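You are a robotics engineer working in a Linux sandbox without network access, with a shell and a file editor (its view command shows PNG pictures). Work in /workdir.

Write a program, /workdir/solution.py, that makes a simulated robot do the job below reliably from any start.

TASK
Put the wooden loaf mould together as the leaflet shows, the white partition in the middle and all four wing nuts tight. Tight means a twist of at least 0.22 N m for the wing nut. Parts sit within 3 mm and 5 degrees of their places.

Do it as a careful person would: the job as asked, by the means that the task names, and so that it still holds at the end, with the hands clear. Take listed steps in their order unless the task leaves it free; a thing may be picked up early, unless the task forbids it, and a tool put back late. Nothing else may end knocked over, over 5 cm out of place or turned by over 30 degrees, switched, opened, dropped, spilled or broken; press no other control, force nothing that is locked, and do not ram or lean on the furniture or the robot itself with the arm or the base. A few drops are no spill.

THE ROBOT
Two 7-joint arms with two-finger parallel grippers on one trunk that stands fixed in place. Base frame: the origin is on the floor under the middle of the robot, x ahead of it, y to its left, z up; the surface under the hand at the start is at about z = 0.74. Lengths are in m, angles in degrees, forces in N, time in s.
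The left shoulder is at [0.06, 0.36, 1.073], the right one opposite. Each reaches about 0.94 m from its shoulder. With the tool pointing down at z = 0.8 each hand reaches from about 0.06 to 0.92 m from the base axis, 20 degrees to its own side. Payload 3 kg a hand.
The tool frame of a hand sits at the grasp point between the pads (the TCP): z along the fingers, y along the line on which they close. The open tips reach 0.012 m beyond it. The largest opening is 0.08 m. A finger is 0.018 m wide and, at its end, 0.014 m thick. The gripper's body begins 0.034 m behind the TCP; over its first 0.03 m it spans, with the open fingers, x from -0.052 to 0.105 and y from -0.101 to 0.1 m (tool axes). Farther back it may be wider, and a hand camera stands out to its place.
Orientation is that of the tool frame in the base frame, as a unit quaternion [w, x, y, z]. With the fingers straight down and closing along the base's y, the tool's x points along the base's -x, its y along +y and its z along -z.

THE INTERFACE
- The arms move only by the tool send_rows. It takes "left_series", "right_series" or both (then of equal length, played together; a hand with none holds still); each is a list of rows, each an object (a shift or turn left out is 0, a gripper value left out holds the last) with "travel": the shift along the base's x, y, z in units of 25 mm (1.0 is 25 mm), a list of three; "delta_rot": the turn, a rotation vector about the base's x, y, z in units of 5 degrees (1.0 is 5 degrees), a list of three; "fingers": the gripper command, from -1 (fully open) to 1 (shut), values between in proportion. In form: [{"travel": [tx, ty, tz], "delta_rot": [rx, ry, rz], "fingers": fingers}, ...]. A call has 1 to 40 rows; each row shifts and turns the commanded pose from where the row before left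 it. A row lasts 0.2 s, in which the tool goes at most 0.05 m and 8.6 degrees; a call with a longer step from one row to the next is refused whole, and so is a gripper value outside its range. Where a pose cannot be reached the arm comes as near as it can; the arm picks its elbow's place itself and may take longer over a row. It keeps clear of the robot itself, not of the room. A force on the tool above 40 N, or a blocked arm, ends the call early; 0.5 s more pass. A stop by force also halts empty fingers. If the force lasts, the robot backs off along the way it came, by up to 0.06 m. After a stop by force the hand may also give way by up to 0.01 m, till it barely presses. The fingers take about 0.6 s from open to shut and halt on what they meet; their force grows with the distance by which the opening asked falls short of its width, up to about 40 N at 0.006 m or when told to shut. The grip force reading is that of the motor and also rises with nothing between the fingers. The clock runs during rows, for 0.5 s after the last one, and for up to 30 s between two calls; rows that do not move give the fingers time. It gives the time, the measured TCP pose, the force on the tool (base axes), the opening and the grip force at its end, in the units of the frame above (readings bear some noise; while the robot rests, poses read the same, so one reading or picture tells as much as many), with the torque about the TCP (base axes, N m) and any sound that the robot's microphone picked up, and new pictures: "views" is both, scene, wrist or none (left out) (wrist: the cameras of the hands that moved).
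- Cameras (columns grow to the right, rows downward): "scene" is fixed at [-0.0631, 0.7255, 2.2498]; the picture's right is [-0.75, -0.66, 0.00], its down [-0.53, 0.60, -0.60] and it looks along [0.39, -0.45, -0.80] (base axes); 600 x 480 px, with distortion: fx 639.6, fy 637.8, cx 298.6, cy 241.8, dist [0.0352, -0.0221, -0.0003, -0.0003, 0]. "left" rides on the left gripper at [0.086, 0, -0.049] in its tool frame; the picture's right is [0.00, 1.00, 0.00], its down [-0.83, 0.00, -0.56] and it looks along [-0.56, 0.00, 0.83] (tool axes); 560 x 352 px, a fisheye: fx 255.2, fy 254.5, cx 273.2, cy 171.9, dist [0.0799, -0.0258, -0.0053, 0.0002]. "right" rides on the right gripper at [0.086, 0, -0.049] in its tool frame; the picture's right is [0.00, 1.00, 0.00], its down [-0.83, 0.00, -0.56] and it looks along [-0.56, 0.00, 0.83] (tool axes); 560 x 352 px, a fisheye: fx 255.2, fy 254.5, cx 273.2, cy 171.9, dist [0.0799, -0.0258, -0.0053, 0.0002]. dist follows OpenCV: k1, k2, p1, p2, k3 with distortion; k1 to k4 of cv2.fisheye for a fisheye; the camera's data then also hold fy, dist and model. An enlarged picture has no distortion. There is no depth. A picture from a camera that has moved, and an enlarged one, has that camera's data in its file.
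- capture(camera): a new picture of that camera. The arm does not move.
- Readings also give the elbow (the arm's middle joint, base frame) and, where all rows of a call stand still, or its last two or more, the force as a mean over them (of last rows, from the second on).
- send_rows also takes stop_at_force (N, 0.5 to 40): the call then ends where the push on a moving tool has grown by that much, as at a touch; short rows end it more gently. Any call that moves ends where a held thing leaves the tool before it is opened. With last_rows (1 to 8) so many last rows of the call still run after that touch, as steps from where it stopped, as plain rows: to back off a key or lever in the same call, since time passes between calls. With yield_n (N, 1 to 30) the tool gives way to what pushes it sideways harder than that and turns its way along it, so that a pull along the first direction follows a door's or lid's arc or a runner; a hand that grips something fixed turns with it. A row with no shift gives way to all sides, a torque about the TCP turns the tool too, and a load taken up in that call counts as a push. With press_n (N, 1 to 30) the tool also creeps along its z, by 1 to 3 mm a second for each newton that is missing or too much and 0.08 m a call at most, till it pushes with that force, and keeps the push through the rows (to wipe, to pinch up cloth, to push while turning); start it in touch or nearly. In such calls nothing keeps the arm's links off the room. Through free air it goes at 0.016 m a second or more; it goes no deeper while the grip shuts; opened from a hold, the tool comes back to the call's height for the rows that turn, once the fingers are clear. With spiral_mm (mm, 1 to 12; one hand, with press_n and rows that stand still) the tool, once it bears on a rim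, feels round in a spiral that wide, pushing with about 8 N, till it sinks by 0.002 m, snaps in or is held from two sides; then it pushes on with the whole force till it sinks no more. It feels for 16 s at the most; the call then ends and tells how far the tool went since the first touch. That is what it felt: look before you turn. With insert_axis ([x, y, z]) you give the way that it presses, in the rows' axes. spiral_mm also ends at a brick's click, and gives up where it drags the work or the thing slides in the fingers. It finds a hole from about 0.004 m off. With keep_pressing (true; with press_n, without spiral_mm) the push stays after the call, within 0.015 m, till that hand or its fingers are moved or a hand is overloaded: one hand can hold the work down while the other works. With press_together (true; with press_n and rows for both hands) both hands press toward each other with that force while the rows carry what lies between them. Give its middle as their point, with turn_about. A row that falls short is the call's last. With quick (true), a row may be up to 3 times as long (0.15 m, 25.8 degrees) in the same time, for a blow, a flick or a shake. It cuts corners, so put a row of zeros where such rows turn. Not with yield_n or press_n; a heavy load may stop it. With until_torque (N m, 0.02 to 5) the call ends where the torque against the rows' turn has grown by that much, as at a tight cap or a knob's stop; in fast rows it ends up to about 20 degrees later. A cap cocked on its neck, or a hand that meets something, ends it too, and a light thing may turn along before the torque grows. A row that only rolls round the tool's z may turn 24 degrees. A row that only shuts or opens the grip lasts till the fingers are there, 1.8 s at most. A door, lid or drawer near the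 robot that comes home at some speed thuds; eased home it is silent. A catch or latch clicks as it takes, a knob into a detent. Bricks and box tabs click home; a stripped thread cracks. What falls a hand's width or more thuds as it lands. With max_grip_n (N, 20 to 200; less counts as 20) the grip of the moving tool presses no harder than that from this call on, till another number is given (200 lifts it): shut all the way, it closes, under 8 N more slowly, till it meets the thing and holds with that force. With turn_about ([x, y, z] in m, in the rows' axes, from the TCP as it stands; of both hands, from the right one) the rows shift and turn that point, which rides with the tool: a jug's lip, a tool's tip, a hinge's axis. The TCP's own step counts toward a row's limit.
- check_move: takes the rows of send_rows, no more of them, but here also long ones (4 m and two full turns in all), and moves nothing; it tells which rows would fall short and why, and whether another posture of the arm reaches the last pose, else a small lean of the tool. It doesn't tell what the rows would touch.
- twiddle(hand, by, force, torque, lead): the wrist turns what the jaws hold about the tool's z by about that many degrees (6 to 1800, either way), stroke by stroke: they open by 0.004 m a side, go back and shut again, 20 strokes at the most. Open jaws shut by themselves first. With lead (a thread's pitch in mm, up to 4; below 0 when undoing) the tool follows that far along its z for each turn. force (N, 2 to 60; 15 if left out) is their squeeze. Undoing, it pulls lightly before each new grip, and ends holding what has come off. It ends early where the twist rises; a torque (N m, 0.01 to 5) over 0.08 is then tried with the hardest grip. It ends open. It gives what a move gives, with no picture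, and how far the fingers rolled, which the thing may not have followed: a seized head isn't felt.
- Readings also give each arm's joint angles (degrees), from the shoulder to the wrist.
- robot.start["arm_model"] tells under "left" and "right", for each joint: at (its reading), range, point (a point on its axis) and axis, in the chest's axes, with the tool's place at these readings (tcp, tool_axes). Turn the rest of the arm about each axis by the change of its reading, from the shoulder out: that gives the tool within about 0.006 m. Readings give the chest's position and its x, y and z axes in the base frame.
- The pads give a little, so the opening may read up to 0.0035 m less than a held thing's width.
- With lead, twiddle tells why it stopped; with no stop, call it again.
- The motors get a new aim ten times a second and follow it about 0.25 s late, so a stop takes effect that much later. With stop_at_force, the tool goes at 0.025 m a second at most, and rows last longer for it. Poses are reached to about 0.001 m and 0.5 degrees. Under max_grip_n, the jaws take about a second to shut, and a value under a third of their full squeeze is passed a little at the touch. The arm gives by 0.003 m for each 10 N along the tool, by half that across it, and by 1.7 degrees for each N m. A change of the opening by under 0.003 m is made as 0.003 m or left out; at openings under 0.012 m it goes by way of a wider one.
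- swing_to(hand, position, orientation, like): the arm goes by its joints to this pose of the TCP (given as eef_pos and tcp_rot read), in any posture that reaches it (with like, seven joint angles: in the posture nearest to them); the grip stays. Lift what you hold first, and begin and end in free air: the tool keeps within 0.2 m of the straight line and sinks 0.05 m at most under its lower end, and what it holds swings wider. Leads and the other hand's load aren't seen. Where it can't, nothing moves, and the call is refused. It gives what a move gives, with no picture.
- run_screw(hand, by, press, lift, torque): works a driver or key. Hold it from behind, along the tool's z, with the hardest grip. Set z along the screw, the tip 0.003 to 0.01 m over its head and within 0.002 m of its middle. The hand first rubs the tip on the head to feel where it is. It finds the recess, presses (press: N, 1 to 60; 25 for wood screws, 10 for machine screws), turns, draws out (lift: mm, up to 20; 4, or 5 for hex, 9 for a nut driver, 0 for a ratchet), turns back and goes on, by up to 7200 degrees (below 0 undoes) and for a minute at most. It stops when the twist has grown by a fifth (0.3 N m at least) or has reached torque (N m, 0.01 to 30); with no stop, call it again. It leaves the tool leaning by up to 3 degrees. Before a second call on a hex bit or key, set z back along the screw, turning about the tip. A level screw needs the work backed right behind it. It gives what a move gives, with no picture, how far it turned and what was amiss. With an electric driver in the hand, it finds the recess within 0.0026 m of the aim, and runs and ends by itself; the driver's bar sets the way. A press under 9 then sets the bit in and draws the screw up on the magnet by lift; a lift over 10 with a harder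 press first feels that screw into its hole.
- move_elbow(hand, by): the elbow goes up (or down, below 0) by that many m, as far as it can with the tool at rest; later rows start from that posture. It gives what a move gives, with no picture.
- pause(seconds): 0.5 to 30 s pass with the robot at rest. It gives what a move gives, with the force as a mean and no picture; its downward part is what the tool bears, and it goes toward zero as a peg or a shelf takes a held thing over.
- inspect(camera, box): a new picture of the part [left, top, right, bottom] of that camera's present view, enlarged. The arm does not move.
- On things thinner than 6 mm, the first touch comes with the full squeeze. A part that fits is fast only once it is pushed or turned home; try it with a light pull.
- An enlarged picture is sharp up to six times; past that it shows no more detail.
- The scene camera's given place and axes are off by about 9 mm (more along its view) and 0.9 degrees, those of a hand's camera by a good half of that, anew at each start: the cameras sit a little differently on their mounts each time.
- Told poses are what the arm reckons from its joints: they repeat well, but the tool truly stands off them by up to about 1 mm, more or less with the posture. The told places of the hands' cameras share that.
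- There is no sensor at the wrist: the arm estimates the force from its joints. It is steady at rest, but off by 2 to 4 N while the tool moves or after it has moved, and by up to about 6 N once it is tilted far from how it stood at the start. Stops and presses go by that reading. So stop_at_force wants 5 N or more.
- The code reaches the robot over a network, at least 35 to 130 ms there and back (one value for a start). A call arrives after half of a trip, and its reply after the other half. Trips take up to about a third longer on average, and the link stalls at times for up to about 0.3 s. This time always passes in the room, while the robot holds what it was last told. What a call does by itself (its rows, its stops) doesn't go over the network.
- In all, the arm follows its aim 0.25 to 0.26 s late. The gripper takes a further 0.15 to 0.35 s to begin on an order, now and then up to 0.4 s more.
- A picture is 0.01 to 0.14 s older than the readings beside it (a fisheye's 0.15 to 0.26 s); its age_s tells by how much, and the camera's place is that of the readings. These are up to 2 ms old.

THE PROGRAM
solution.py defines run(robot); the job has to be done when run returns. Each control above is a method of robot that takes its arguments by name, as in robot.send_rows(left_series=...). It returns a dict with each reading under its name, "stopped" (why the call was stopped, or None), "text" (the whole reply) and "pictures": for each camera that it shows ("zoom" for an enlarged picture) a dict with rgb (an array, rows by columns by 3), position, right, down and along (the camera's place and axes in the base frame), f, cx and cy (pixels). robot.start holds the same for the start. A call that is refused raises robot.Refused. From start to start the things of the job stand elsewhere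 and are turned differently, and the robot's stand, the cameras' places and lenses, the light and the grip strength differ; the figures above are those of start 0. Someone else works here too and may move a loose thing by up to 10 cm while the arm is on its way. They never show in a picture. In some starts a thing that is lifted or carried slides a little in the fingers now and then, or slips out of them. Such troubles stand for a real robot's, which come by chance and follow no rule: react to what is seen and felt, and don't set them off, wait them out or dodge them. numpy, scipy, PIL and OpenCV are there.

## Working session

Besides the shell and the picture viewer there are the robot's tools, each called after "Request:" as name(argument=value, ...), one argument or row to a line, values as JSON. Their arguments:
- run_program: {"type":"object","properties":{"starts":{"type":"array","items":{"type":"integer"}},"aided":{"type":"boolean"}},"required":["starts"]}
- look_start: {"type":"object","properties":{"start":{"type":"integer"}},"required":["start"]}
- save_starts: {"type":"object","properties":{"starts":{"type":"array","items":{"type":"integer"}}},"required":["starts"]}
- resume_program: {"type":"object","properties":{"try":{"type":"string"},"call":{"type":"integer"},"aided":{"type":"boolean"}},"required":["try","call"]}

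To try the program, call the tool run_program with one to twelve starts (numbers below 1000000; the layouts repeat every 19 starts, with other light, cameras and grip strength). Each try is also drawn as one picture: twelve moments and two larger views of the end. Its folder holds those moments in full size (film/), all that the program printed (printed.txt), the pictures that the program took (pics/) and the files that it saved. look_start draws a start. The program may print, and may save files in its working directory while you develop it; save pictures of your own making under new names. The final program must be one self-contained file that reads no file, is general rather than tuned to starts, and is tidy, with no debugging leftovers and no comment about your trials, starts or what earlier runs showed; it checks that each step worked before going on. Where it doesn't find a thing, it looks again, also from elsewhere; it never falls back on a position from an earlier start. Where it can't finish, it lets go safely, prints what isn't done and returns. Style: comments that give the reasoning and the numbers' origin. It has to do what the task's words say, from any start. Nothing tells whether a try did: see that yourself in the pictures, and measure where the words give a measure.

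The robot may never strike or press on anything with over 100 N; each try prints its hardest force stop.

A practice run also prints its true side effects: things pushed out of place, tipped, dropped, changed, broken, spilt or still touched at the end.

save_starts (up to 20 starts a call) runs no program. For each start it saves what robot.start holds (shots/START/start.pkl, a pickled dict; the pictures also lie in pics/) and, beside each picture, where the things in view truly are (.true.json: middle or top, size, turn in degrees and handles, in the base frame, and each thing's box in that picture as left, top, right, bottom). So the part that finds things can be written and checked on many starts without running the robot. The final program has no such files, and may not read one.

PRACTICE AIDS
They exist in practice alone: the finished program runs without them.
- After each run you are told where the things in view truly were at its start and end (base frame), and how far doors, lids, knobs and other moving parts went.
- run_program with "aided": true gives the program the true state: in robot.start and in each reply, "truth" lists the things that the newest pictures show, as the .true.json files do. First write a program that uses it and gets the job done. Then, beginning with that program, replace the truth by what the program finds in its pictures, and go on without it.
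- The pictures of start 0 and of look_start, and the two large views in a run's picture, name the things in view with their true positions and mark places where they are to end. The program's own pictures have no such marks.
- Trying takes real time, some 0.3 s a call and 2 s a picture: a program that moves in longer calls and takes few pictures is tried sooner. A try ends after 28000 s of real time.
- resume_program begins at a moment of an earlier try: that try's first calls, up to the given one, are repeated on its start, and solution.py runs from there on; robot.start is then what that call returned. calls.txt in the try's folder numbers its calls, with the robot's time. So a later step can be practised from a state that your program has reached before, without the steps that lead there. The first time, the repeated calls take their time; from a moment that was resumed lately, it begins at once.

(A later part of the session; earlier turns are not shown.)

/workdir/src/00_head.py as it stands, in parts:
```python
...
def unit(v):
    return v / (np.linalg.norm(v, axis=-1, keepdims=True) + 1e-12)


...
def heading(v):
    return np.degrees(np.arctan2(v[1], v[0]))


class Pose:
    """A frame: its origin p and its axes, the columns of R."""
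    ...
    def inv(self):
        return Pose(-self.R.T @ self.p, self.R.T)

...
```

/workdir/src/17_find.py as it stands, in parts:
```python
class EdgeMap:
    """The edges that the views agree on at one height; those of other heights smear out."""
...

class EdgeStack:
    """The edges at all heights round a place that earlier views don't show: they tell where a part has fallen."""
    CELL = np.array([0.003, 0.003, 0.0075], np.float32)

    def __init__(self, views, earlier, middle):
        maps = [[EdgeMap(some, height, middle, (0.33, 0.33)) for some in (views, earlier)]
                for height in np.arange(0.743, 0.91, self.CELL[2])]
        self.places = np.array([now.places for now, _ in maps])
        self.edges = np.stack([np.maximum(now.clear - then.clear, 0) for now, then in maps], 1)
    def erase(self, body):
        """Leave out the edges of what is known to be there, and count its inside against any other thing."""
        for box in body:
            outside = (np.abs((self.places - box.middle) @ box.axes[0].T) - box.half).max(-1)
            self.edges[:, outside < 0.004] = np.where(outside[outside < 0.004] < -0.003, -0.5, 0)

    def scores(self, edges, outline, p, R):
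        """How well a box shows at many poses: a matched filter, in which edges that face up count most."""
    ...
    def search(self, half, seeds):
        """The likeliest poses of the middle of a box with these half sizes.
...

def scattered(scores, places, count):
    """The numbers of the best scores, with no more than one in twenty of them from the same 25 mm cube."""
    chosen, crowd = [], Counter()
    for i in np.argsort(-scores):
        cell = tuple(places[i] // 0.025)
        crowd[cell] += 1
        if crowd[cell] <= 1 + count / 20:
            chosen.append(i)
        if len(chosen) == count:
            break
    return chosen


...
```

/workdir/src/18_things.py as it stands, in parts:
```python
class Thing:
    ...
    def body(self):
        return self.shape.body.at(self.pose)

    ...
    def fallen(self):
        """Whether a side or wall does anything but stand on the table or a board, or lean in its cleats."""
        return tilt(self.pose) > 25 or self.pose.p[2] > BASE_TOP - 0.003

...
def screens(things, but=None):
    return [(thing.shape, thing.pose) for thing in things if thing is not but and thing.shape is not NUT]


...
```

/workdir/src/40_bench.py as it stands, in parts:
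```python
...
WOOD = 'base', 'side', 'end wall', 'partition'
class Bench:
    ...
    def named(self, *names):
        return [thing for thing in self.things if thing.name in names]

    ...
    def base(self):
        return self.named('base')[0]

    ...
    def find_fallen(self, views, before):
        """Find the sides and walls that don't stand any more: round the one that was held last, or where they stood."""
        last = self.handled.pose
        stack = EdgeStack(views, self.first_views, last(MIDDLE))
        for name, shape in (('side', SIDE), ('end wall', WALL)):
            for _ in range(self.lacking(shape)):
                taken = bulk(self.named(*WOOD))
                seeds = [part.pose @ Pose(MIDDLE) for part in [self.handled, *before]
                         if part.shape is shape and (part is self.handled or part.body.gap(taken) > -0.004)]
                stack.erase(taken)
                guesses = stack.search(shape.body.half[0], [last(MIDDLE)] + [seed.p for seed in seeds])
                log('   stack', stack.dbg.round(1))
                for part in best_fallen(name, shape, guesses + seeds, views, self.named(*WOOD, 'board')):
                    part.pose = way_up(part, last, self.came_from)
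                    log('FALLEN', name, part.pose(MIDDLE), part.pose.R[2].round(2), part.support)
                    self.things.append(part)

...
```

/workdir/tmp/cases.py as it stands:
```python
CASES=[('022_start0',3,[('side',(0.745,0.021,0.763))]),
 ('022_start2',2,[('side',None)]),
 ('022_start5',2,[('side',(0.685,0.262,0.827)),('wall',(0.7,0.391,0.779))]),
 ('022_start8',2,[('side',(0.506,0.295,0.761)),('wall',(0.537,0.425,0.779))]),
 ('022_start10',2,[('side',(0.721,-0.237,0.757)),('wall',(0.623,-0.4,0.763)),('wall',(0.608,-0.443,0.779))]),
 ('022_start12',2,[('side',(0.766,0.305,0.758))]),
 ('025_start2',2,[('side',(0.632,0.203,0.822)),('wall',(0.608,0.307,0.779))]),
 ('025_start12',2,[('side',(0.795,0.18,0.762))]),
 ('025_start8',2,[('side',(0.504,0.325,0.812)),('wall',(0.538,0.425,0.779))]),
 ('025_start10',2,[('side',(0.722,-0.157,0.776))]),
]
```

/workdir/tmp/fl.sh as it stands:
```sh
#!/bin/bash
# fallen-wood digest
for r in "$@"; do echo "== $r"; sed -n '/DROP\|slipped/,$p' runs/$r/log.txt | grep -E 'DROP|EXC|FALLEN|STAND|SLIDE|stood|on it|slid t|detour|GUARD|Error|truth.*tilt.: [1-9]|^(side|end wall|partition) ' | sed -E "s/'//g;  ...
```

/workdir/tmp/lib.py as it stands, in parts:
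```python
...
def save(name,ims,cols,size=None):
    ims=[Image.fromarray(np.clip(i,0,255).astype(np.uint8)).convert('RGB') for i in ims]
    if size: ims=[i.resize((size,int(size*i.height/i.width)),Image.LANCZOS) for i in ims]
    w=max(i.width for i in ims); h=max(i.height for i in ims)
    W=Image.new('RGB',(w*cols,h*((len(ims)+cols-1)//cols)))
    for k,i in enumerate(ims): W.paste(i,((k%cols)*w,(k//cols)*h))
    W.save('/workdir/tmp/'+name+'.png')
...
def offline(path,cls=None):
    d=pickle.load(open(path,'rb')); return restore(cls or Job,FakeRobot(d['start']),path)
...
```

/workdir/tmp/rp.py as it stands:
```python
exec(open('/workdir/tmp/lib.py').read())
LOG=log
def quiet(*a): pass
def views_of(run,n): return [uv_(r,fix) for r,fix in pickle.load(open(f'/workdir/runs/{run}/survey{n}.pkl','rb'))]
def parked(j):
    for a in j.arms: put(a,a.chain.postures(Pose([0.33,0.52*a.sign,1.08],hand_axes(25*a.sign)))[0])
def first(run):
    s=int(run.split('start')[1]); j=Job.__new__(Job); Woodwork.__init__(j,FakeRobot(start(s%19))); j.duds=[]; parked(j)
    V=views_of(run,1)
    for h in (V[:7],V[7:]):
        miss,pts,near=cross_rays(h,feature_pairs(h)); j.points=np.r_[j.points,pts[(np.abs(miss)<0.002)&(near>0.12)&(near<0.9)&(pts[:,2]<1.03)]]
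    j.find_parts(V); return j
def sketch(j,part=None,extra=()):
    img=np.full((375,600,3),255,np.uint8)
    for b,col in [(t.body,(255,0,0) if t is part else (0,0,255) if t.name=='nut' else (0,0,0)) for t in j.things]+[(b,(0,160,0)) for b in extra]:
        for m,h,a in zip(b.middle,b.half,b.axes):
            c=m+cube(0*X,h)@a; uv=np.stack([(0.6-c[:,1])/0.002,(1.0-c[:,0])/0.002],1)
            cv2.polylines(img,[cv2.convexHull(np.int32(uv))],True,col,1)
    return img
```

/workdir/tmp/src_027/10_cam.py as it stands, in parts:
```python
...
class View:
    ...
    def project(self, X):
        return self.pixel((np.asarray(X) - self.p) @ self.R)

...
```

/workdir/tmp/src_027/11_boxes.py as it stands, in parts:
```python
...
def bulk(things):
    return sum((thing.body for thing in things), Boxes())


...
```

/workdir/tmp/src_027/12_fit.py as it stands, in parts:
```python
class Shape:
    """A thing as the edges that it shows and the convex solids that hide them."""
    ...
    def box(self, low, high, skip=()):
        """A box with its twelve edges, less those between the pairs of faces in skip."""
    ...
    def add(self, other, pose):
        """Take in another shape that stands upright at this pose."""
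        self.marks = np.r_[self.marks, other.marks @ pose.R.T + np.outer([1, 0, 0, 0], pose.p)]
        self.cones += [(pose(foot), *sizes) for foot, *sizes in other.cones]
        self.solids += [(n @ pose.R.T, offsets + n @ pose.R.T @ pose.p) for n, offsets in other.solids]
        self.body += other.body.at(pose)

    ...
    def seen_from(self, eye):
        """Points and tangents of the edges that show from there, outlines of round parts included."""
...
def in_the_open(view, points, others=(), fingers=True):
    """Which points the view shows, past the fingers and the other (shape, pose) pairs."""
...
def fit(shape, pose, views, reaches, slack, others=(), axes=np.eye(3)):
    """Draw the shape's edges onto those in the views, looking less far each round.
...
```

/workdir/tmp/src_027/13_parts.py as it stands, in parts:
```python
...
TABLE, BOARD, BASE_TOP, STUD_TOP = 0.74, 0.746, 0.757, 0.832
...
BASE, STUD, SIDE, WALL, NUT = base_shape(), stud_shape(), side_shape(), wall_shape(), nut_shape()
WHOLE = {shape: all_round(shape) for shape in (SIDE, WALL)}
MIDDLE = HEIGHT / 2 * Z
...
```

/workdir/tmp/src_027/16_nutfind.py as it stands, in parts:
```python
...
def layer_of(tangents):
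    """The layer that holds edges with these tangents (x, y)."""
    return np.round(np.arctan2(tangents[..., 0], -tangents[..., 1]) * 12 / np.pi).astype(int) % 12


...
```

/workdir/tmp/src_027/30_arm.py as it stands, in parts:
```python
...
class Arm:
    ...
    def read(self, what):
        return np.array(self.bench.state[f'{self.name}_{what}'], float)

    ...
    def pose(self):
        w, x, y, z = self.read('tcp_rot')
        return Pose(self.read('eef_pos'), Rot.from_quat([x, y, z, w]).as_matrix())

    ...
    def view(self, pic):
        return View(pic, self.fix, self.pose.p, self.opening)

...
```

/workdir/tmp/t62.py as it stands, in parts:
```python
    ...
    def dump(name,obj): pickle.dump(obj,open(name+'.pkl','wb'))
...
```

```bash
cd /workdir; tmp/fl.sh 028_start1 028_start3 028_start7 028_start9 028_start11 028_start15 | cut -c1-140
```

```text
== 028_start1
DROP end wall [0.724 ,0.1481,0.9199]
put_next > put_wall > travel > line > send: harness drop
   truth {end wall, [0.722, 0.186, 0.837], yaw: 93.0, tilt: 37, 
survey > survey > find_parts > find_parts: not all the wooden parts were found
GUARD stuck
== 028_start3
DROP end wall [ 0.7123,-0.1045, 0.8985]
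put_next > put_wall > travel > line > send: harness drop
FALLEN end wall [ 0.7111,-0.0983, 0.8565] [0.,0.,1.] 0.7208
STAND end wall right lean 0 [0.    ,0.    ,0.0534] 0.024 [16.,33., 7.,88.,-4.,60.,27.] 0
   stood 1.0 t=348.1 [ 0.54  ,-0.0505, 0.7945] F [ 0.3,-0.8, 1.2] T [-0.06,-0.14, 0.05] op 0.0095 q7 40 
end wall right [0.   ,0.   ,0.053] 0.026 1.659
end wall left [0.   ,0.   ,0.053] 0.026 2.112
   detour 2 3
DROP end wall [0.7187,0.0336,0.9005]
FALLEN end wall [ 0.7058,-0.0815, 0.8254] [0.06,0.98,0.17] 0.4338
   truth {end wall, [0.724, 0.036, 0.838], yaw: -93.0, tilt: 41, 
stand_up > slide_out: no hand can take the end wall
FALLEN end wall [ 0.7059,-0.0824, 0.8223] [0.07,0.99,0.1 ] 0.4528
SLIDE end wall left [0.012,0.276,0.   ] 24 lean 30 [18.,58.,18.,57.,16.,68.,82.]
   on it -11.9 t=673.7 [ 0.7049,-0.0838, 0.8306] F [-1.8,-2. , 0. ] T [ 0.11,-0.2 ,-0.07] op 0.0000 q7 85 
   slid t=679.1 [0.7169,0.185 ,0.8083] F [ -0.9,-14.6,  8.7] T [ 0.95,-0.57,-0.23] op 0.0000 q7 64 
stand_up > slide_out: the end wall has been slid into the open
   truth {end wall, [0.73, 0.266, 0.831], yaw: -95.0, tilt: 69, 
survey > survey > find_parts > find_parts: the base was not found
GUARD dev guard
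== 028_start7
DROP end wall [0.5859,0.0278,0.9007]
put_next > put_wall > travel > line > send: harness drop
FALLEN end wall [0.5833,0.0296,0.8283] [ 0.  , 1.  ,-0.01] 0.682
   truth {end wall, [0.583, 0.03, 0.828], yaw: 1.0, tilt: 90, 
STAND end wall left lean 36 [0.   ,0.011,0.033] 0.08 [  11.,  14.,  20., 132.,  73.,  16.,-106.] 0
   detour 2 3
   stood -0.4 t=378.7 [0.7   ,0.2032,0.7909] F [3.3,0.9,0.1] T [ 0.04, 0.32,-0.15] op 0.0650 q7 -1 
STAND end wall left lean 42 [-0.015,-0.   , 0.056] 0.024 [ -10.,  56.,  14.,  65.,  24.,  84.,-128.] 0
   stood -2.0 t=411.7 [0.6776,0.2134,0.7981] F [ 1.2,-0.5,-0.3] T [ 0.1 , 0.32,-0.12] op 0.0095 q7 40 
end wall left [0.   ,0.   ,0.053] 0.026 1.261
end wall right [0.   ,0.   ,0.053] 0.026 2.26
   detour 4 5
DROP end wall [ 0.7003,-0.051 , 0.9198]
FALLEN end wall [ 0.7048,-0.0602, 0.8014] [-0.99, 0.09,-0.05] 0.5004
   truth {end wall, [0.71, -0.059, 0.802], yaw: 149.0, tilt: 90, 
stand_up > slide_out: no hand can take the end wall
FALLEN end wall [ 0.7106,-0.0595, 0.8013] [-1.  ,-0.02,-0.  ] 0.6259
STAND end wall left lean 42 [-0.03 ,-0.   , 0.056] 0.024 [   8.,  66.,  21.,  48.,  23.,  78.,-109.] 0
stand_up > take > take > grasp: the end wall has been moved
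FALLEN end wall [ 0.7102,-0.0599, 0.8013] [-1.  ,-0.01,-0.01] 0.6352
STAND end wall left lean 43 [-0.03 ,-0.   , 0.056] 0.024 [   8.,  67.,  21.,  46.,  23.,  80.,-109.] 0
FALLEN end wall [ 0.7107,-0.06  , 0.8014] [-1.  ,-0.02, 0.  ] 0.6456
STAND end wall left lean 42 [-0.03 ,-0.   , 0.056] 0.024 [   7.,  65.,  21.,  50.,  23.,  77.,-110.] 0
FALLEN end wall [ 0.7106,-0.0596, 0.8015] [-1.  ,-0.01,-0.  ] 0.6437
STAND end wall left lean 42 [-0.03 ,-0.   , 0.056] 0.024 [   8.,  66.,  21.,  48.,  23.,  79.,-109.] 0
GUARD dev guard
== 028_start9
DROP end wall [ 0.5764,-0.1373, 0.9019]
put_next > put_wall > travel > line > send: harness drop
FALLEN end wall [ 0.5778,-0.1143, 0.7952] [ 0.69, 0.71,-0.12] 0.5663
   truth {end wall, [0.579, -0.114, 0.795], yaw: 162.0, tilt: 97, 
STAND end wall right lean 8 [0.015 ,0.0107,0.033 ] 0.08 [  19.,  20.,  10., 119., -15.,  46.,-116.] 0
   stood 0.4 t=377.5 [ 0.4963,-0.3026, 0.8061] F [-1.1,-1.1, 2.3] T [-0.12,-0.18, 0.03] op 0.0651 q7 -154 
STAND end wall right lean 42 [0.015,0.   ,0.056] 0.024 [  -7.,  32.,   4., 103.,  16.,  84.,-160.] 0
   stood -2.1 t=406.0 [ 0.5471,-0.335 , 0.8007] F [-0.7,-2.1,-2.3] T [ 0.13, 0.19,-0.27] op 0.0095 q7 -9 
end wall right [0.   ,0.   ,0.053] 0.026 0.6408
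end wall left [0.   ,0.   ,0.053] 0.026 1.16
   detour 2 3
DROP end wall [0.6129,0.0312,0.9203]
end wall None None None 99
STAND end wall left lean 12 [-0.03 , 0.   , 0.058] 0.017 [ 16., 30., 10.,103., -1., 58., 18.] 0
   stood -0.0 t=617.4 [0.632 ,0.2274,0.8049] F [1. ,1.6,0.6] T [-0.18,-0.2 ,-0.01] op 0.0095 q7 37 
end wall left [0.   ,0.   ,0.053] 0.026 1.21
partition right [0.   ,0.   ,0.053] 0.026 0.8837
DROP partition [ 0.6069,-0.0796, 0.9204]
FALLEN end wall [ 0.6217,-0.1467, 0.8572] [-0., 0., 1.] 0.6493
STAND partition right lean 0 [0.    ,0.    ,0.0534] 0.024 [ 12., 16.,  9.,114., -3., 51., 46.] 0
   stood 1.3 t=831.1 [ 0.5632,-0.3372, 0.8014] F [-0.5,-0.3, 0.5] T [-0.01,-0.17, 0.09] op 0.0097 q7 6 
partition right [0.   ,0.   ,0.053] 0.026 0.8665
GUARD wood done
== 028_start11
DROP end wall [0.6191,0.14  ,0.9001]
put_next > put_wall > travel > line > send: harness drop
FALLEN end wall [0.6191,0.122 ,0.7626] [ 0.  , 1.  ,-0.01] 0.6485
   truth {end wall, [0.62, 0.122, 0.762], yaw: -3.0, tilt: 90, 
stand_up > slide_out: no hand can take the end wall
FALLEN end wall [0.6193,0.1223,0.7625] [-0.02, 1.  , 0.01] 0.6343
GUARD stuck
== 028_start15
DROP end wall [0.5965,0.1628,0.8992]
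put_next > put_wall > travel > line > send: harness drop
FALLEN end wall [0.5971,0.1607,0.8555] [ 0.  ,-0.01, 1.  ] 0.6013
STAND end wall left lean 1 [0.    ,0.    ,0.0534] 0.024 [ 11., 11., 10.,121., -3., 48.,-54.] 0
   stood 0.1 t=362.7 [ 0.541 ,-0.0506, 0.7927] F [ 1.2,-1.3,-0.7] T [0.1 ,0.15,0.06] op 0.0095 q7 -132 
end wall left [0.   ,0.   ,0.053] 0.026 1.385
end wall left [0.   ,0.   ,0.053] 0.026 2.411
DROP end wall [0.539 ,0.1829,0.8984]
FALLEN end wall [0.549 ,0.1481,0.8557] [-0.,-0., 1.] 0.6258
STAND end wall left lean 0 [0.    ,0.    ,0.0534] 0.024 [ 12.,  5., 11.,129., -1., 46.,-55.] 0
   stood 0.8 t=569.0 [ 0.5407,-0.0506, 0.7936] F [ 1.7,-0.8,-0.2] T [ 0.05, 0.18,-0.1 ] op 0.0095 q7 -134 
end wall left [0.   ,0.   ,0.053] 0.026 1.381
partition right [0.   ,0.   ,0.053] 0.026 1.82
   detour 2 3
DROP partition [0.5515,0.1519,0.9001]
FALLEN end wall [0.5678,0.0949,0.8561] [-0.  ,-0.01, 1.  ] 0.6837
STAND partition left lean 12 [0.   ,0.   ,0.055] 0.024 [ 12.,  7., 13.,129., 12., 37.,-56.] 0
   stood 0.5 t=783.4 [ 0.541 ,-0.0502, 0.7953] F [-0.4,-1.8, 0.2] T [ 0.12,-0.06,-0.1 ] op 0.0096 q7 -145 
partition left [0.   ,0.   ,0.053] 0.026 1.274
GUARD wood done
```

```bash
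cd /workdir; grep -E 'stack|refit|EXC' runs/028_start7/log.txt | tail -12 | cut -c1-150; for r in 028_start1 028_start3; do grep -E 'stack' runs/$r/log.txt | head -3; done; cat > tmp/t66.py <<'EOF'
exec(open('/workdir/tmp/rp.py').read())
ims=[]
for run,n,T in (('028_start1',2,[0.722,0.186,0.837]),('028_start3',3,[0.724,0.036,0.838]),('028_start7',3,[0.71,-0.059,0.802])):
    V=views_of(run,n); T=np.array(T)
    V=sorted([v for v in V if in_the_open(v,T[None])[0]],key=lambda v:np.linalg.norm(v.p-T))[:5]
    for v in V:
        u=v.project(T); ims.append(cv2.resize(cv2.getRectSubPix(v.rgb,(140,140),(float(u[0]),float(u[1]))),(320,320),interpolation=cv2.INTER_CUBIC))
save('a',ims,5)
EOF
python3 tmp/t66.py
```

```text
   stack [1.7,1.7,1.7,1.7,1.7,1.6,1.6,1.6,1.6,1.5,1.5,1.5]
   refit [ 0.8264, 0.124 ,-0.0365] [-0.  , 0.  ,-0.14] 0.5965 14
EXC carry_on > stand_up > take > take > grasp: the end wall has been moved
   stack [1.7,1.7,1.7,1.6,1.6,1.6,1.6,1.6,1.5,1.5,1.5,1.5]
   refit [ 0.3213,-0.5288,-0.0291] [ 0.  ,-0.  ,-0.09] 0.5908 14
EXC carry_on > stand_up > take > take > grasp: the end wall has been moved
   stack [1.8,1.7,1.7,1.7,1.7,1.6,1.6,1.6,1.6,1.5,1.5,1.5]
   refit [ 1.4798, 1.4948,-0.1311] [-0. , 0. ,-0.1] 0.4964 14
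EXC carry_on > stand_up > take > take > grasp: the end wall has been moved
   stack [1.7,1.7,1.7,1.7,1.7,1.6,1.6,1.6,1.6,1.6,1.6,1.5]
   refit [ 0.6271, 0.6967,-0.1448] [-0.01, 0.  ,-0.06] 0.5686 14
EXC carry_on > stand_up > take > take > grasp: the end wall has been moved
   stack [1.5,1.5,1.4,1.4,1.4,1.4,1.3,1.3,1.3,1.3,1.3,1.3]
   stack [1.5,1.4,1.3,1.3,1.2,1.2,1.2,1.2,1.2,1.2,1.2,1.2]
   stack [2.5,2.5,2.2,2.2,1.9,1.9,1.8,1.7,1.7,1.6,1.6,1.6]
   stack [1.9,1.7,1.6,1.6,1.6,1.5,1.5,1.5,1.5,1.4,1.4,1.4]
   stack [1.8,1.8,1.6,1.5,1.5,1.5,1.5,1.5,1.5,1.4,1.4,1.4]
```

View /workdir/tmp/a.png

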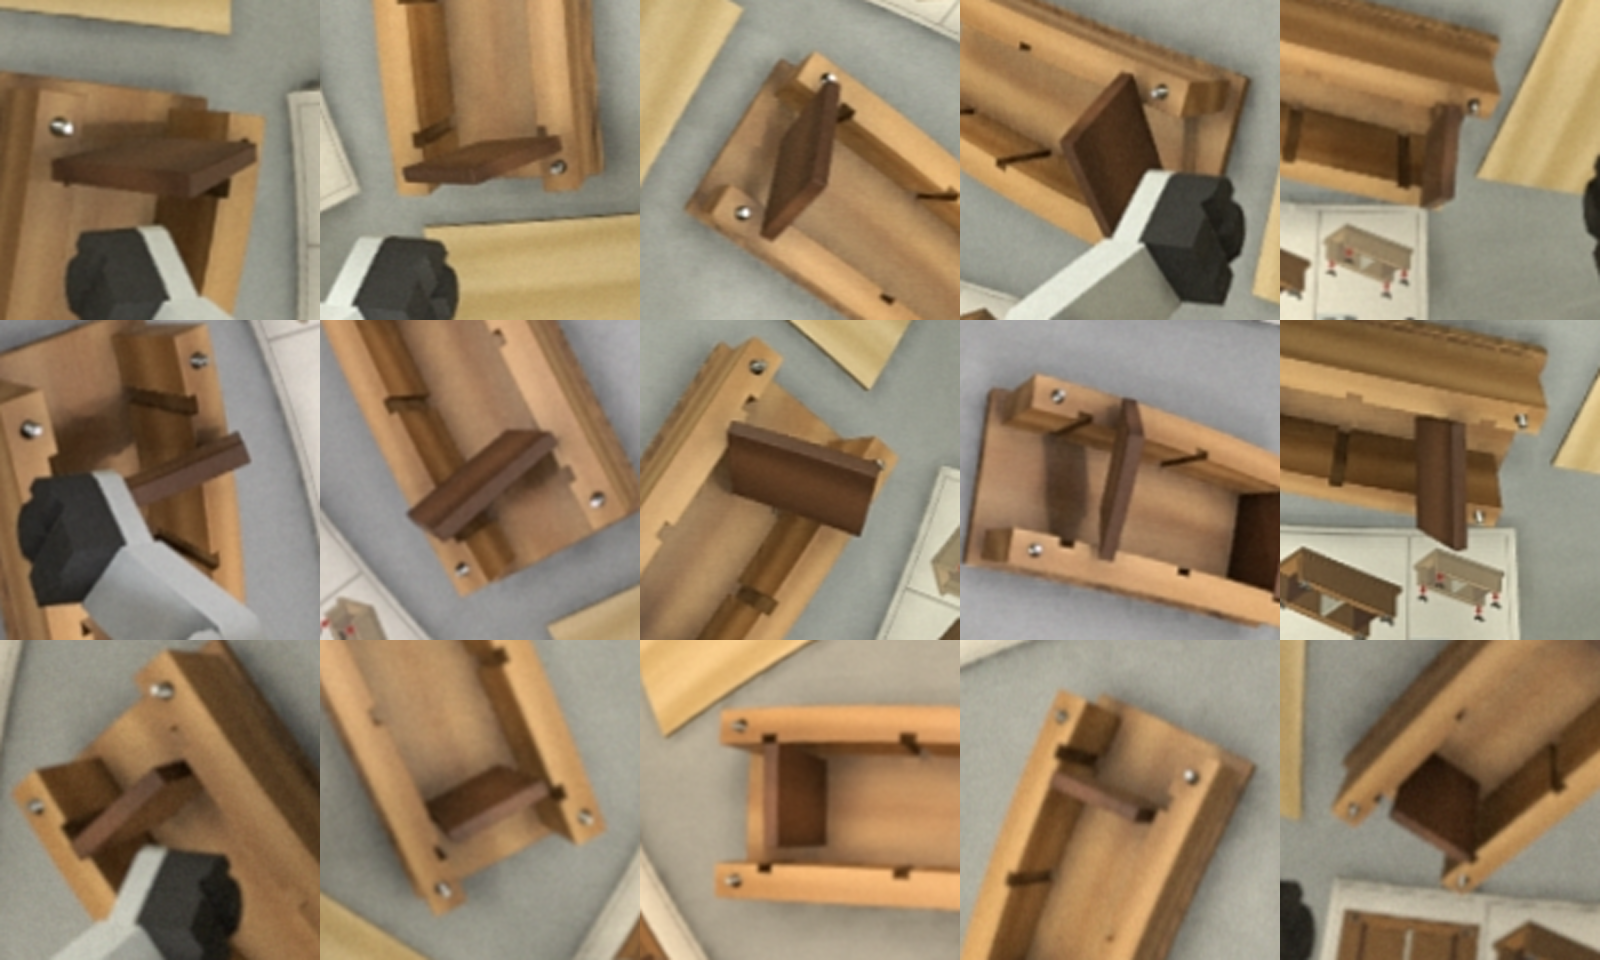

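```bash
cd /workdir; cat >> tmp/cases.py <<'EOF'
CASES+=[('028_start1',2,[('wall',(0.722,0.186,0.837))]),('028_start3',3,[('wall',(0.724,0.036,0.838))]),('028_start7',3,[('wall',(0.71,-0.059,0.802))]),
 ('028_start7',2,[('wall',(0.583,0.03,0.828))]),('028_start9',2,[('wall',(0.579,-0.114,0.795))]),('028_start11',2,[('wall',(0.62,0.122,0.762))]),
 ('028_start9',4,[('wall',(0.6217,-0.1467,0.8572))]),('028_start15',4,[('wall',(0.5678,0.0949,0.8561))])]
EOF
cat > tmp/t65.py <<'EOF'
exec(open('/workdir/tmp/rp.py').read()); exec(open('/workdir/tmp/cases.py').read())
log=quiet
for run,n,tr in CASES[10:14][int(sys.argv[1])::2]:
    j=offline(f'/workdir/runs/{run}/pre{n}.pkl'); parked(j); V=views_of(run,n); last=j.handled.pose
    S=EdgeStack(V,views_of(run,1),last(MIDDLE)); pickle.dump((np.float32(S.places),np.float16(S.edges)),open(f'/workdir/tmp/stack_{run}_{n}.pkl','wb'))
    S.erase(bulk(j.named(*WOOD)))
    T=np.array(tr[0][1]); half=WALL.body.half[0]
    o=Shape(half[0]/6,(-half,half)); o.box(-half,half)
    N=200000; R=Rot.random(N,random_state=0).as_matrix(); p=np.tile(T,(N,1))
    s=np.concatenate([S.scores(S.edges,o,p[i:i+10000],R[i:i+10000]) for i in range(0,N,10000)]); i=s.argmax(); LOG(run,s[i],Rot.from_matrix(R[i]).as_euler('xyz',True).round(),'low',T[2]-np.abs(R[i][2])@half, 'last',last(MIDDLE),heading(last.R[:,0]))
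    c=Shape(1); c.add(WHOLE[WALL],Pose(-MIDDLE))
    f=fit(c,Pose(T,R[i]),V,(0.004,0.003,0.002,0.0015),(0.01,0.01,0.01,10,10,10),screens(j.things)); LOG('   fit',f[0].p,f[1:])
    G=S.search(half,[last(MIDDLE)]); LOG(S.dbg.round(2))
    for g in G[:4]: LOG('   ',j.base.pose.inv()(g.p),g.R[2].round(2))
EOF
python3 tmp/t65.py 0 > tmp/o1.txt 2>&1 & python3 tmp/t65.py 1 > tmp/o2.txt 2>&1; wait; cut -c1-150 tmp/o1.txt tmp/o2.txt
```

```text
028_start1 0.8515 [-91.,  2., 40.] low 0.83 last [0.7238,0.1483,0.8998] -6.787
   fit [0.7232,0.1859,0.8375] (0.3133432440067778, 961)
[1.63,1.44,1.43,1.4 ,1.38,1.37,1.36,1.35,1.35,1.34,1.33,1.29]
    [ 0.1577,-0.1805, 0.1997] [ 0.01,-0.01, 1.  ]
    [ 0.1599,-0.1829, 0.1502] [-0.07,-0.07, 1.  ]
    [ 0.1567,-0.1756, 0.1696] [-0.28, 0.03, 0.96]
    [ 0.1647,-0.1939, 0.1532] [ 0.71,-0.08, 0.7 ]
028_start7 1.669 [172., 86., 51.] low 0.7548 last [ 0.7013,-0.0494, 0.8988] 56.5
   fit [ 0.7108,-0.0596, 0.8016] (0.6311794619103875, 694)
[1.74,1.72,1.7 ,1.69,1.68,1.62,1.62,1.56,1.56,1.54,1.54,1.54]
    [-0.0375,-0.0009, 0.0882] [-0.36, 0.93, 0.03]
    [-0.0416,-0.001 , 0.0794] [ 0.54, 0.84,-0.01]
    [-0.038 ,-0.001 , 0.0885] [0.38,0.92,0.02]
    [-0.0706, 0.0024, 0.0647] [ 0.96, 0.26,-0.05]
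028_start3 1.051 [-89., -0., 32.] low 0.8325 last [0.7186,0.0335,0.8803] 177.4
   fit [0.7246,0.0364,0.8367] (0.3007208481004482, 985)
[1.86,1.75,1.67,1.62,1.54,1.54,1.52,1.48,1.46,1.45,1.43,1.42]
    [-0.0409, 0.0104, 0.0953] [0.03,1.  ,0.02]
    [-0.0393, 0.0096, 0.0972] [-0.01, 1.  , 0.01]
    [0.0037,0.0002,0.032 ] [0.  ,1.  ,0.09]
    [-0.044 , 0.0534, 0.0654] [0.01,0.5 ,0.86]
028_start7 2.997 [-89., -1.,116.] low 0.8217 last [0.5855,0.0271,0.88  ] -123.1
   fit [0.5833,0.0296,0.8283] (0.6809270550801754, 906)
[3.14,2.14,1.88,1.52,1.51,1.49,1.49,1.47,1.47,1.45,1.44,1.43]
    [ 0.0736,-0.0003, 0.089 ] [ 0.03, 1.  ,-0.01]
    [ 0.0751,-0.0039, 0.0847] [-0.19, 0.94,-0.28]
    [0.0715,0.0052,0.0802] [0.2 ,0.9 ,0.38]
    [0.0781,0.0107,0.067 ] [ 0.  , 0.63,-0.78]
```

```bash
cd /workdir; python3 - <<'EOF'
def sub(p,a,b):
    s=open(p).read(); assert s.count(a)==1,(p,a,s.count(a)); open(p,'w').write(s.replace(a,b))
s=open('src/17_find.py').read()
i=s.index('class EdgeStack'); k=s.index('def scattered')
s=s[:i]+'''class NewEdges:
    """The edges round a place that nothing known accounts for: they tell where a side or wall has fallen.

    Each view's edges are laid onto the table. Those that the earlier views show there, and those of the
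    known parts, are taken out.
    """
    def __init__(self, views, earlier, middle, parts):
        views = sorted(views, key=lambda view: np.linalg.norm(view.p - middle) - in_the_open(view, middle[None])[0])[:7]
        old, *maps = (EdgeMap(some, TABLE + 0.003, middle, (0.42, 0.42)) for some in [earlier] + [[v] for v in views])
        self.corner, self.cell, self.eyes = old.places[0, 0], old.cell, [view.p for view in views]
        self.edges = np.maximum(1.7 * np.array([one.clear for one in maps]) - 1.3 * maximum_filter(old.clear, (1, 3, 3)), 0)
        for edges, eye in zip(self.edges, self.eyes):
            known = np.zeros(edges.shape, bool)
            for part in parts:
                points, tangents = WHOLE.get(part.shape, part.shape).seen_from(part.pose.inv()(eye))
                sights = part.pose(points) - eye
                known[(self.layer(sights, tangents @ part.pose.R.T), *self.cells(sights, eye))] = True
            edges[maximum_filter(known, (3, 5, 5), mode='wrap')] = 0
        self.edges = np.float32(self.edges - 0.08)  # about what grain and shadows leave

    def cells(self, sights, eye):
        """The rows and columns in which lines of sight meet the table."""
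        scale, under = np.float32((self.corner[2] - eye[2]) / self.cell) / sights[..., 2], (eye - self.corner) / self.cell
        return [np.clip(sights[..., i] * scale + np.float32(under[i] + 0.5), 0, self.edges.shape[-1] - 1).astype(int)
                for i in (1, 0)]

    @staticmethod
    def layer(sights, tangents):
        return layer_of(tangents - sights * tangents[..., 2:] / sights[..., 2:])

    def scores(self, maps, outline, p, R):
        """How well a box shows at many poses, as a matched filter; it can't reach into the table."""
        points, tangents, face, other = np.float32(outline.marks).transpose(1, 0, 2)
        axes, along = np.float32(R).transpose(0, 2, 1), np.abs(tangents).argmax(1)
        points, total, count = points @ axes, 0, 0
        for edges, eye in zip(maps, self.eyes):
            sight = np.float32(p - eye)[:, None]
            local = unit(sight @ np.float32(R))[:, 0]
            weight = (np.minimum(local @ face.T, local @ other.T) < 0) * (1 - local ** 2)[:, along]
            found = edges[(self.layer(sight, axes)[:, along], *self.cells(points + sight, eye))]
            total, count = total + (weight * found).sum(1), count + weight.sum(1)
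        return total / np.sqrt(count) - 200 * np.maximum(TABLE - 0.003 - p[:, 2] + np.abs(R[:, 2]) @ outline.body.half[0], 0)

    def search(self, half, seeds):
        """The likeliest poses of the middle of a box with these half sizes.

        It is thrown at random onto all sorts of floors round the seeds, and the best throws climb on by
        random steps: first among edges that are made wider, then among the true ones.
        """
        dice, outline, n = np.random.default_rng(0), Shape(half[0] / 4, (-half, half)), 400000
        outline.box(-half, half)
        roll = np.where(dice.uniform(size=n) < 0.5, dice.choice([0, 90], n), dice.uniform(0, 180, n))
        pitch = dice.normal(size=n) * dice.choice([0.1, 1, 3], n) / half[0]
        R = Rot.from_euler('yxz', np.c_[pitch, roll, dice.uniform(0, 360, n)], degrees=True).as_matrix()
        R = np.where(dice.uniform(size=(n, 1, 1)) < 0.5, R,
                     Rot.from_euler('xyz', np.c_[roll, pitch, dice.uniform(0, 360, n)], degrees=True).as_matrix())
        p = dice.choice(seeds, n) + dice.normal(size=(n, 3)) * dice.choice([0.03, 0.08], (n, 1))
        p[:, 2] = TABLE + np.abs(R[:, 2]) @ half + dice.uniform(size=n) * dice.choice([0.007, 0.02, 0.09, 0.09], n)
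        wide = maximum_filter(self.edges, (1, 1, 5, 5))
        score = np.concatenate([self.scores(wide, outline, p[i:i + 4000], R[i:i + 4000]) for i in range(0, n, 4000)])
        for edges, count, size in ((wide, 4000, 1), (self.edges, 1500, 0.5), (self.edges, 400, 0.25)):
            p, R = (part[scattered(score, p, count)] for part in (p, R))
            score = self.scores(edges, outline, p, R)
            for _ in range(80):
                # A long box is loose along its length and about it.
                step = size * dice.normal(size=(len(p), 6)) * (dice.uniform(size=(len(p), 6)) < 0.5)
                step *= [0.2 * half[0], 0.008, 0.008, 0.25, 0.01 / half[0], 0.01 / half[0]]
                new = p + (R @ step[:, :3, None])[..., 0], R @ Rot.from_rotvec(step[:, 3:]).as_matrix()
                gain = self.scores(edges, outline, *new) - score
                p[gain > 0], R[gain > 0], score = new[0][gain > 0], new[1][gain > 0], score + np.maximum(gain, 0)
        self.dbg = score[scattered(score, p, 12)]
        return [Pose(p[i], R[i]) for i in scattered(score, p, 12)]


'''+s[k:]
open('src/17_find.py','w').write(s)
sub('src/40_bench.py',"""        stack = EdgeStack(views, self.first_views, last(MIDDLE))
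""","")
sub('src/40_bench.py',"""                stack.erase(taken)
""","""                stack = NewEdges(views, self.first_views, last(MIDDLE), self.named(*WOOD))
""")
EOF
cat > tmp/t63.py <<'EOF'
exec(open('/workdir/tmp/rp.py').read()); exec(open('/workdir/tmp/cases.py').read())
log=quiet
sel=[c for i,c in enumerate(CASES) if len(sys.argv)<3 or str(i) in sys.argv[2:]]
for run,n,tr in sel[int(sys.argv[1])::2]:
    if tr[0][1] is None: continue
    j=offline(f'/workdir/runs/{run}/pre{n}.pkl'); parked(j); V=views_of(run,n)
    last=j.handled.pose; t0=time.time()
    S=NewEdges(V,views_of(run,1),last(MIDDLE),[t for t in j.named(*WOOD) if np.linalg.norm(t.pose.p-last.p)>1e-6]); t1=time.time()
    G=S.search(j.handled.shape.body.half[0],[last(MIDDLE)]); T=tr[0][1]
    e=[np.linalg.norm(g.p-T)*1000 for g in G]; i=int(np.argmin(e))
    LOG(run,n,'%.0f %.0fs'%(t1-t0,time.time()-t1),'rank',i,'err %.1f score %.2f'%(e[i],S.dbg[i]),'other', next((S.dbg[k] for k,g in enumerate(G) if e[k]>30),0), 'last %.2f'%S.dbg[-1])
EOF
python3 tmp/t63.py 0 > tmp/o1.txt 2>&1 & python3 tmp/t63.py 1 > tmp/o2.txt 2>&1; wait; cut -c1-190 tmp/o1.txt tmp/o2.txt
```

```text
022_start0 3 3 22s rank 0 err 1.2 score 6.06 other 4.13 last 3.10
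022_start5 2 3 21s rank 0 err 1.4 score 4.11 other 3.403 last 2.03
022_start10 2 3 20s rank 0 err 2.5 score 6.24 other 5.507 last 3.13
025_start2 2 3 28s rank 0 err 0.7 score 4.27 other 3.246 last 2.73
025_start8 2 3 21s rank 1 err 0.7 score 6.04 other 4.308 last 3.56
028_start1 2 3 24s rank 0 err 1.1 score 3.87 other 1.501 last 1.45
028_start7 3 3 31s rank 0 err 1.1 score 3.86 other 1.647 last 1.58
028_start9 2 3 30s rank 0 err 2.0 score 3.44 other 2.398 last 1.87
028_start9 4 3 9s rank 0 err 0.8 score 5.30 other 3.753 last 2.73
022_start8 2 3 22s rank 0 err 1.9 score 7.35 other 5.923 last 3.31
022_start12 2 3 21s rank 0 err 1.3 score 4.89 other 2.711 last 1.33
025_start12 2 3 20s rank 0 err 1.1 score 6.15 other 4.813 last 2.48
025_start10 2 3 28s rank 0 err 1.4 score 6.24 other 4.772 last 4.57
028_start3 3 3 23s rank 0 err 0.6 score 5.21 other 3.16 last 2.75
028_start7 2 4 24s rank 0 err 1.7 score 6.88 other 2.717 last 2.42
028_start11 2 3 31s rank 0 err 0.8 score 4.01 other 2.721 last 1.94
028_start15 4 4 30s rank 0 err 0.8 score 6.83 other 2.894 last 2.69
```

```bash
cd /workdir; wc -l src/*.py; cat tmp/mk.sh; cat tmp/e60.py
```

```text
    98 src/00_head.py
    93 src/10_cam.py
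    60 src/11_boxes.py
   165 src/12_fit.py
   121 src/13_parts.py
    83 src/15_cal.py
    82 src/16_nutfind.py
   145 src/17_find.py
   119 src/18_things.py
    64 src/20_kin.py
   246 src/30_arm.py
   200 src/40_bench.py
   245 src/50_wood.py
   178 src/55_right.py
   267 src/60_nuts.py
   273 src/70_screw.py
  2439 total
#!/bin/bash
cd /workdir; cat src/[0-9]*.py tmp/devlog.py $1 > solution.py; python3 -m py_compile solution.py

# wood only, with drops
MAX_TROUBLES=7; MAX_T=2000
_H=dict(rng=None,armed=None,todo=None)
_take=Woodwork.take; _send=Arm.send; _survey=Bench.survey
def take(self,arm,part,*a):
    if _H['rng'] is None:
        _H['rng']=np.random.default_rng(int(abs(self.robot.start['left_eef_pos'][0])*1e5)+SEED); _H['todo']=list(TODO)
    n=len(self.seated(*WOOD))-1
    _take(self,arm,part,*a)
    if n in _H['todo'] and tilt(part.pose)<5 and part.lifts==1: _H['todo'].remove(n); _H['armed']=_H['rng'].uniform(*DEPTH)
def send(self,rows,**o):
    if _H['armed'] and self.load:
        k=max(1,int(len(rows)*_H['armed'])); _H['armed']=None; lost,self.load=self.load,None
        rows=[dict(r) for r in rows[:k+2]]; rows[k-1]['fingers']=0.0
        _send(self,rows,**o); self.rest(); lost.pose=self.pose@self.hold
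        self.bench.things.remove(lost); log('DROP',lost.name,self.pose.p); raise Lost('harness drop')
    return _send(self,rows,**o)
def show(self):
    for t in self.robot.capture(camera='scene').get('truth',[]):
        if any(w in t['name'] for w in ('side','wall','partition','parts board')): log('   truth',{k:v for k,v in t.items() if k not in ('box','size','handles')})
def survey(self):
    if self.things: checkpoint(self,'pre%d'%(self.surveys+1))
    try: _survey(self)
    finally:
        if self.surveys>1: show(self)
Woodwork.take=take; Arm.send=send; Bench.survey=survey
_cp=checkpoint
def checkpoint(j,name):
    _cp(j,name)
    if name=='walls': raise Guard('wood done')
SEED=0; DEPTH=(0.6,0.95); TODO=[2,3,4]

_fp=Bench.find_parts; _SAME=[0]
_guard=guard
def guard(job):
    w=why(); _SAME[0]=_SAME[0]+1 if ('not all the' in w or 'no hand can' in w) else 0
    if _SAME[0]>=2: raise Guard('stuck')
    return _guard(job)
```

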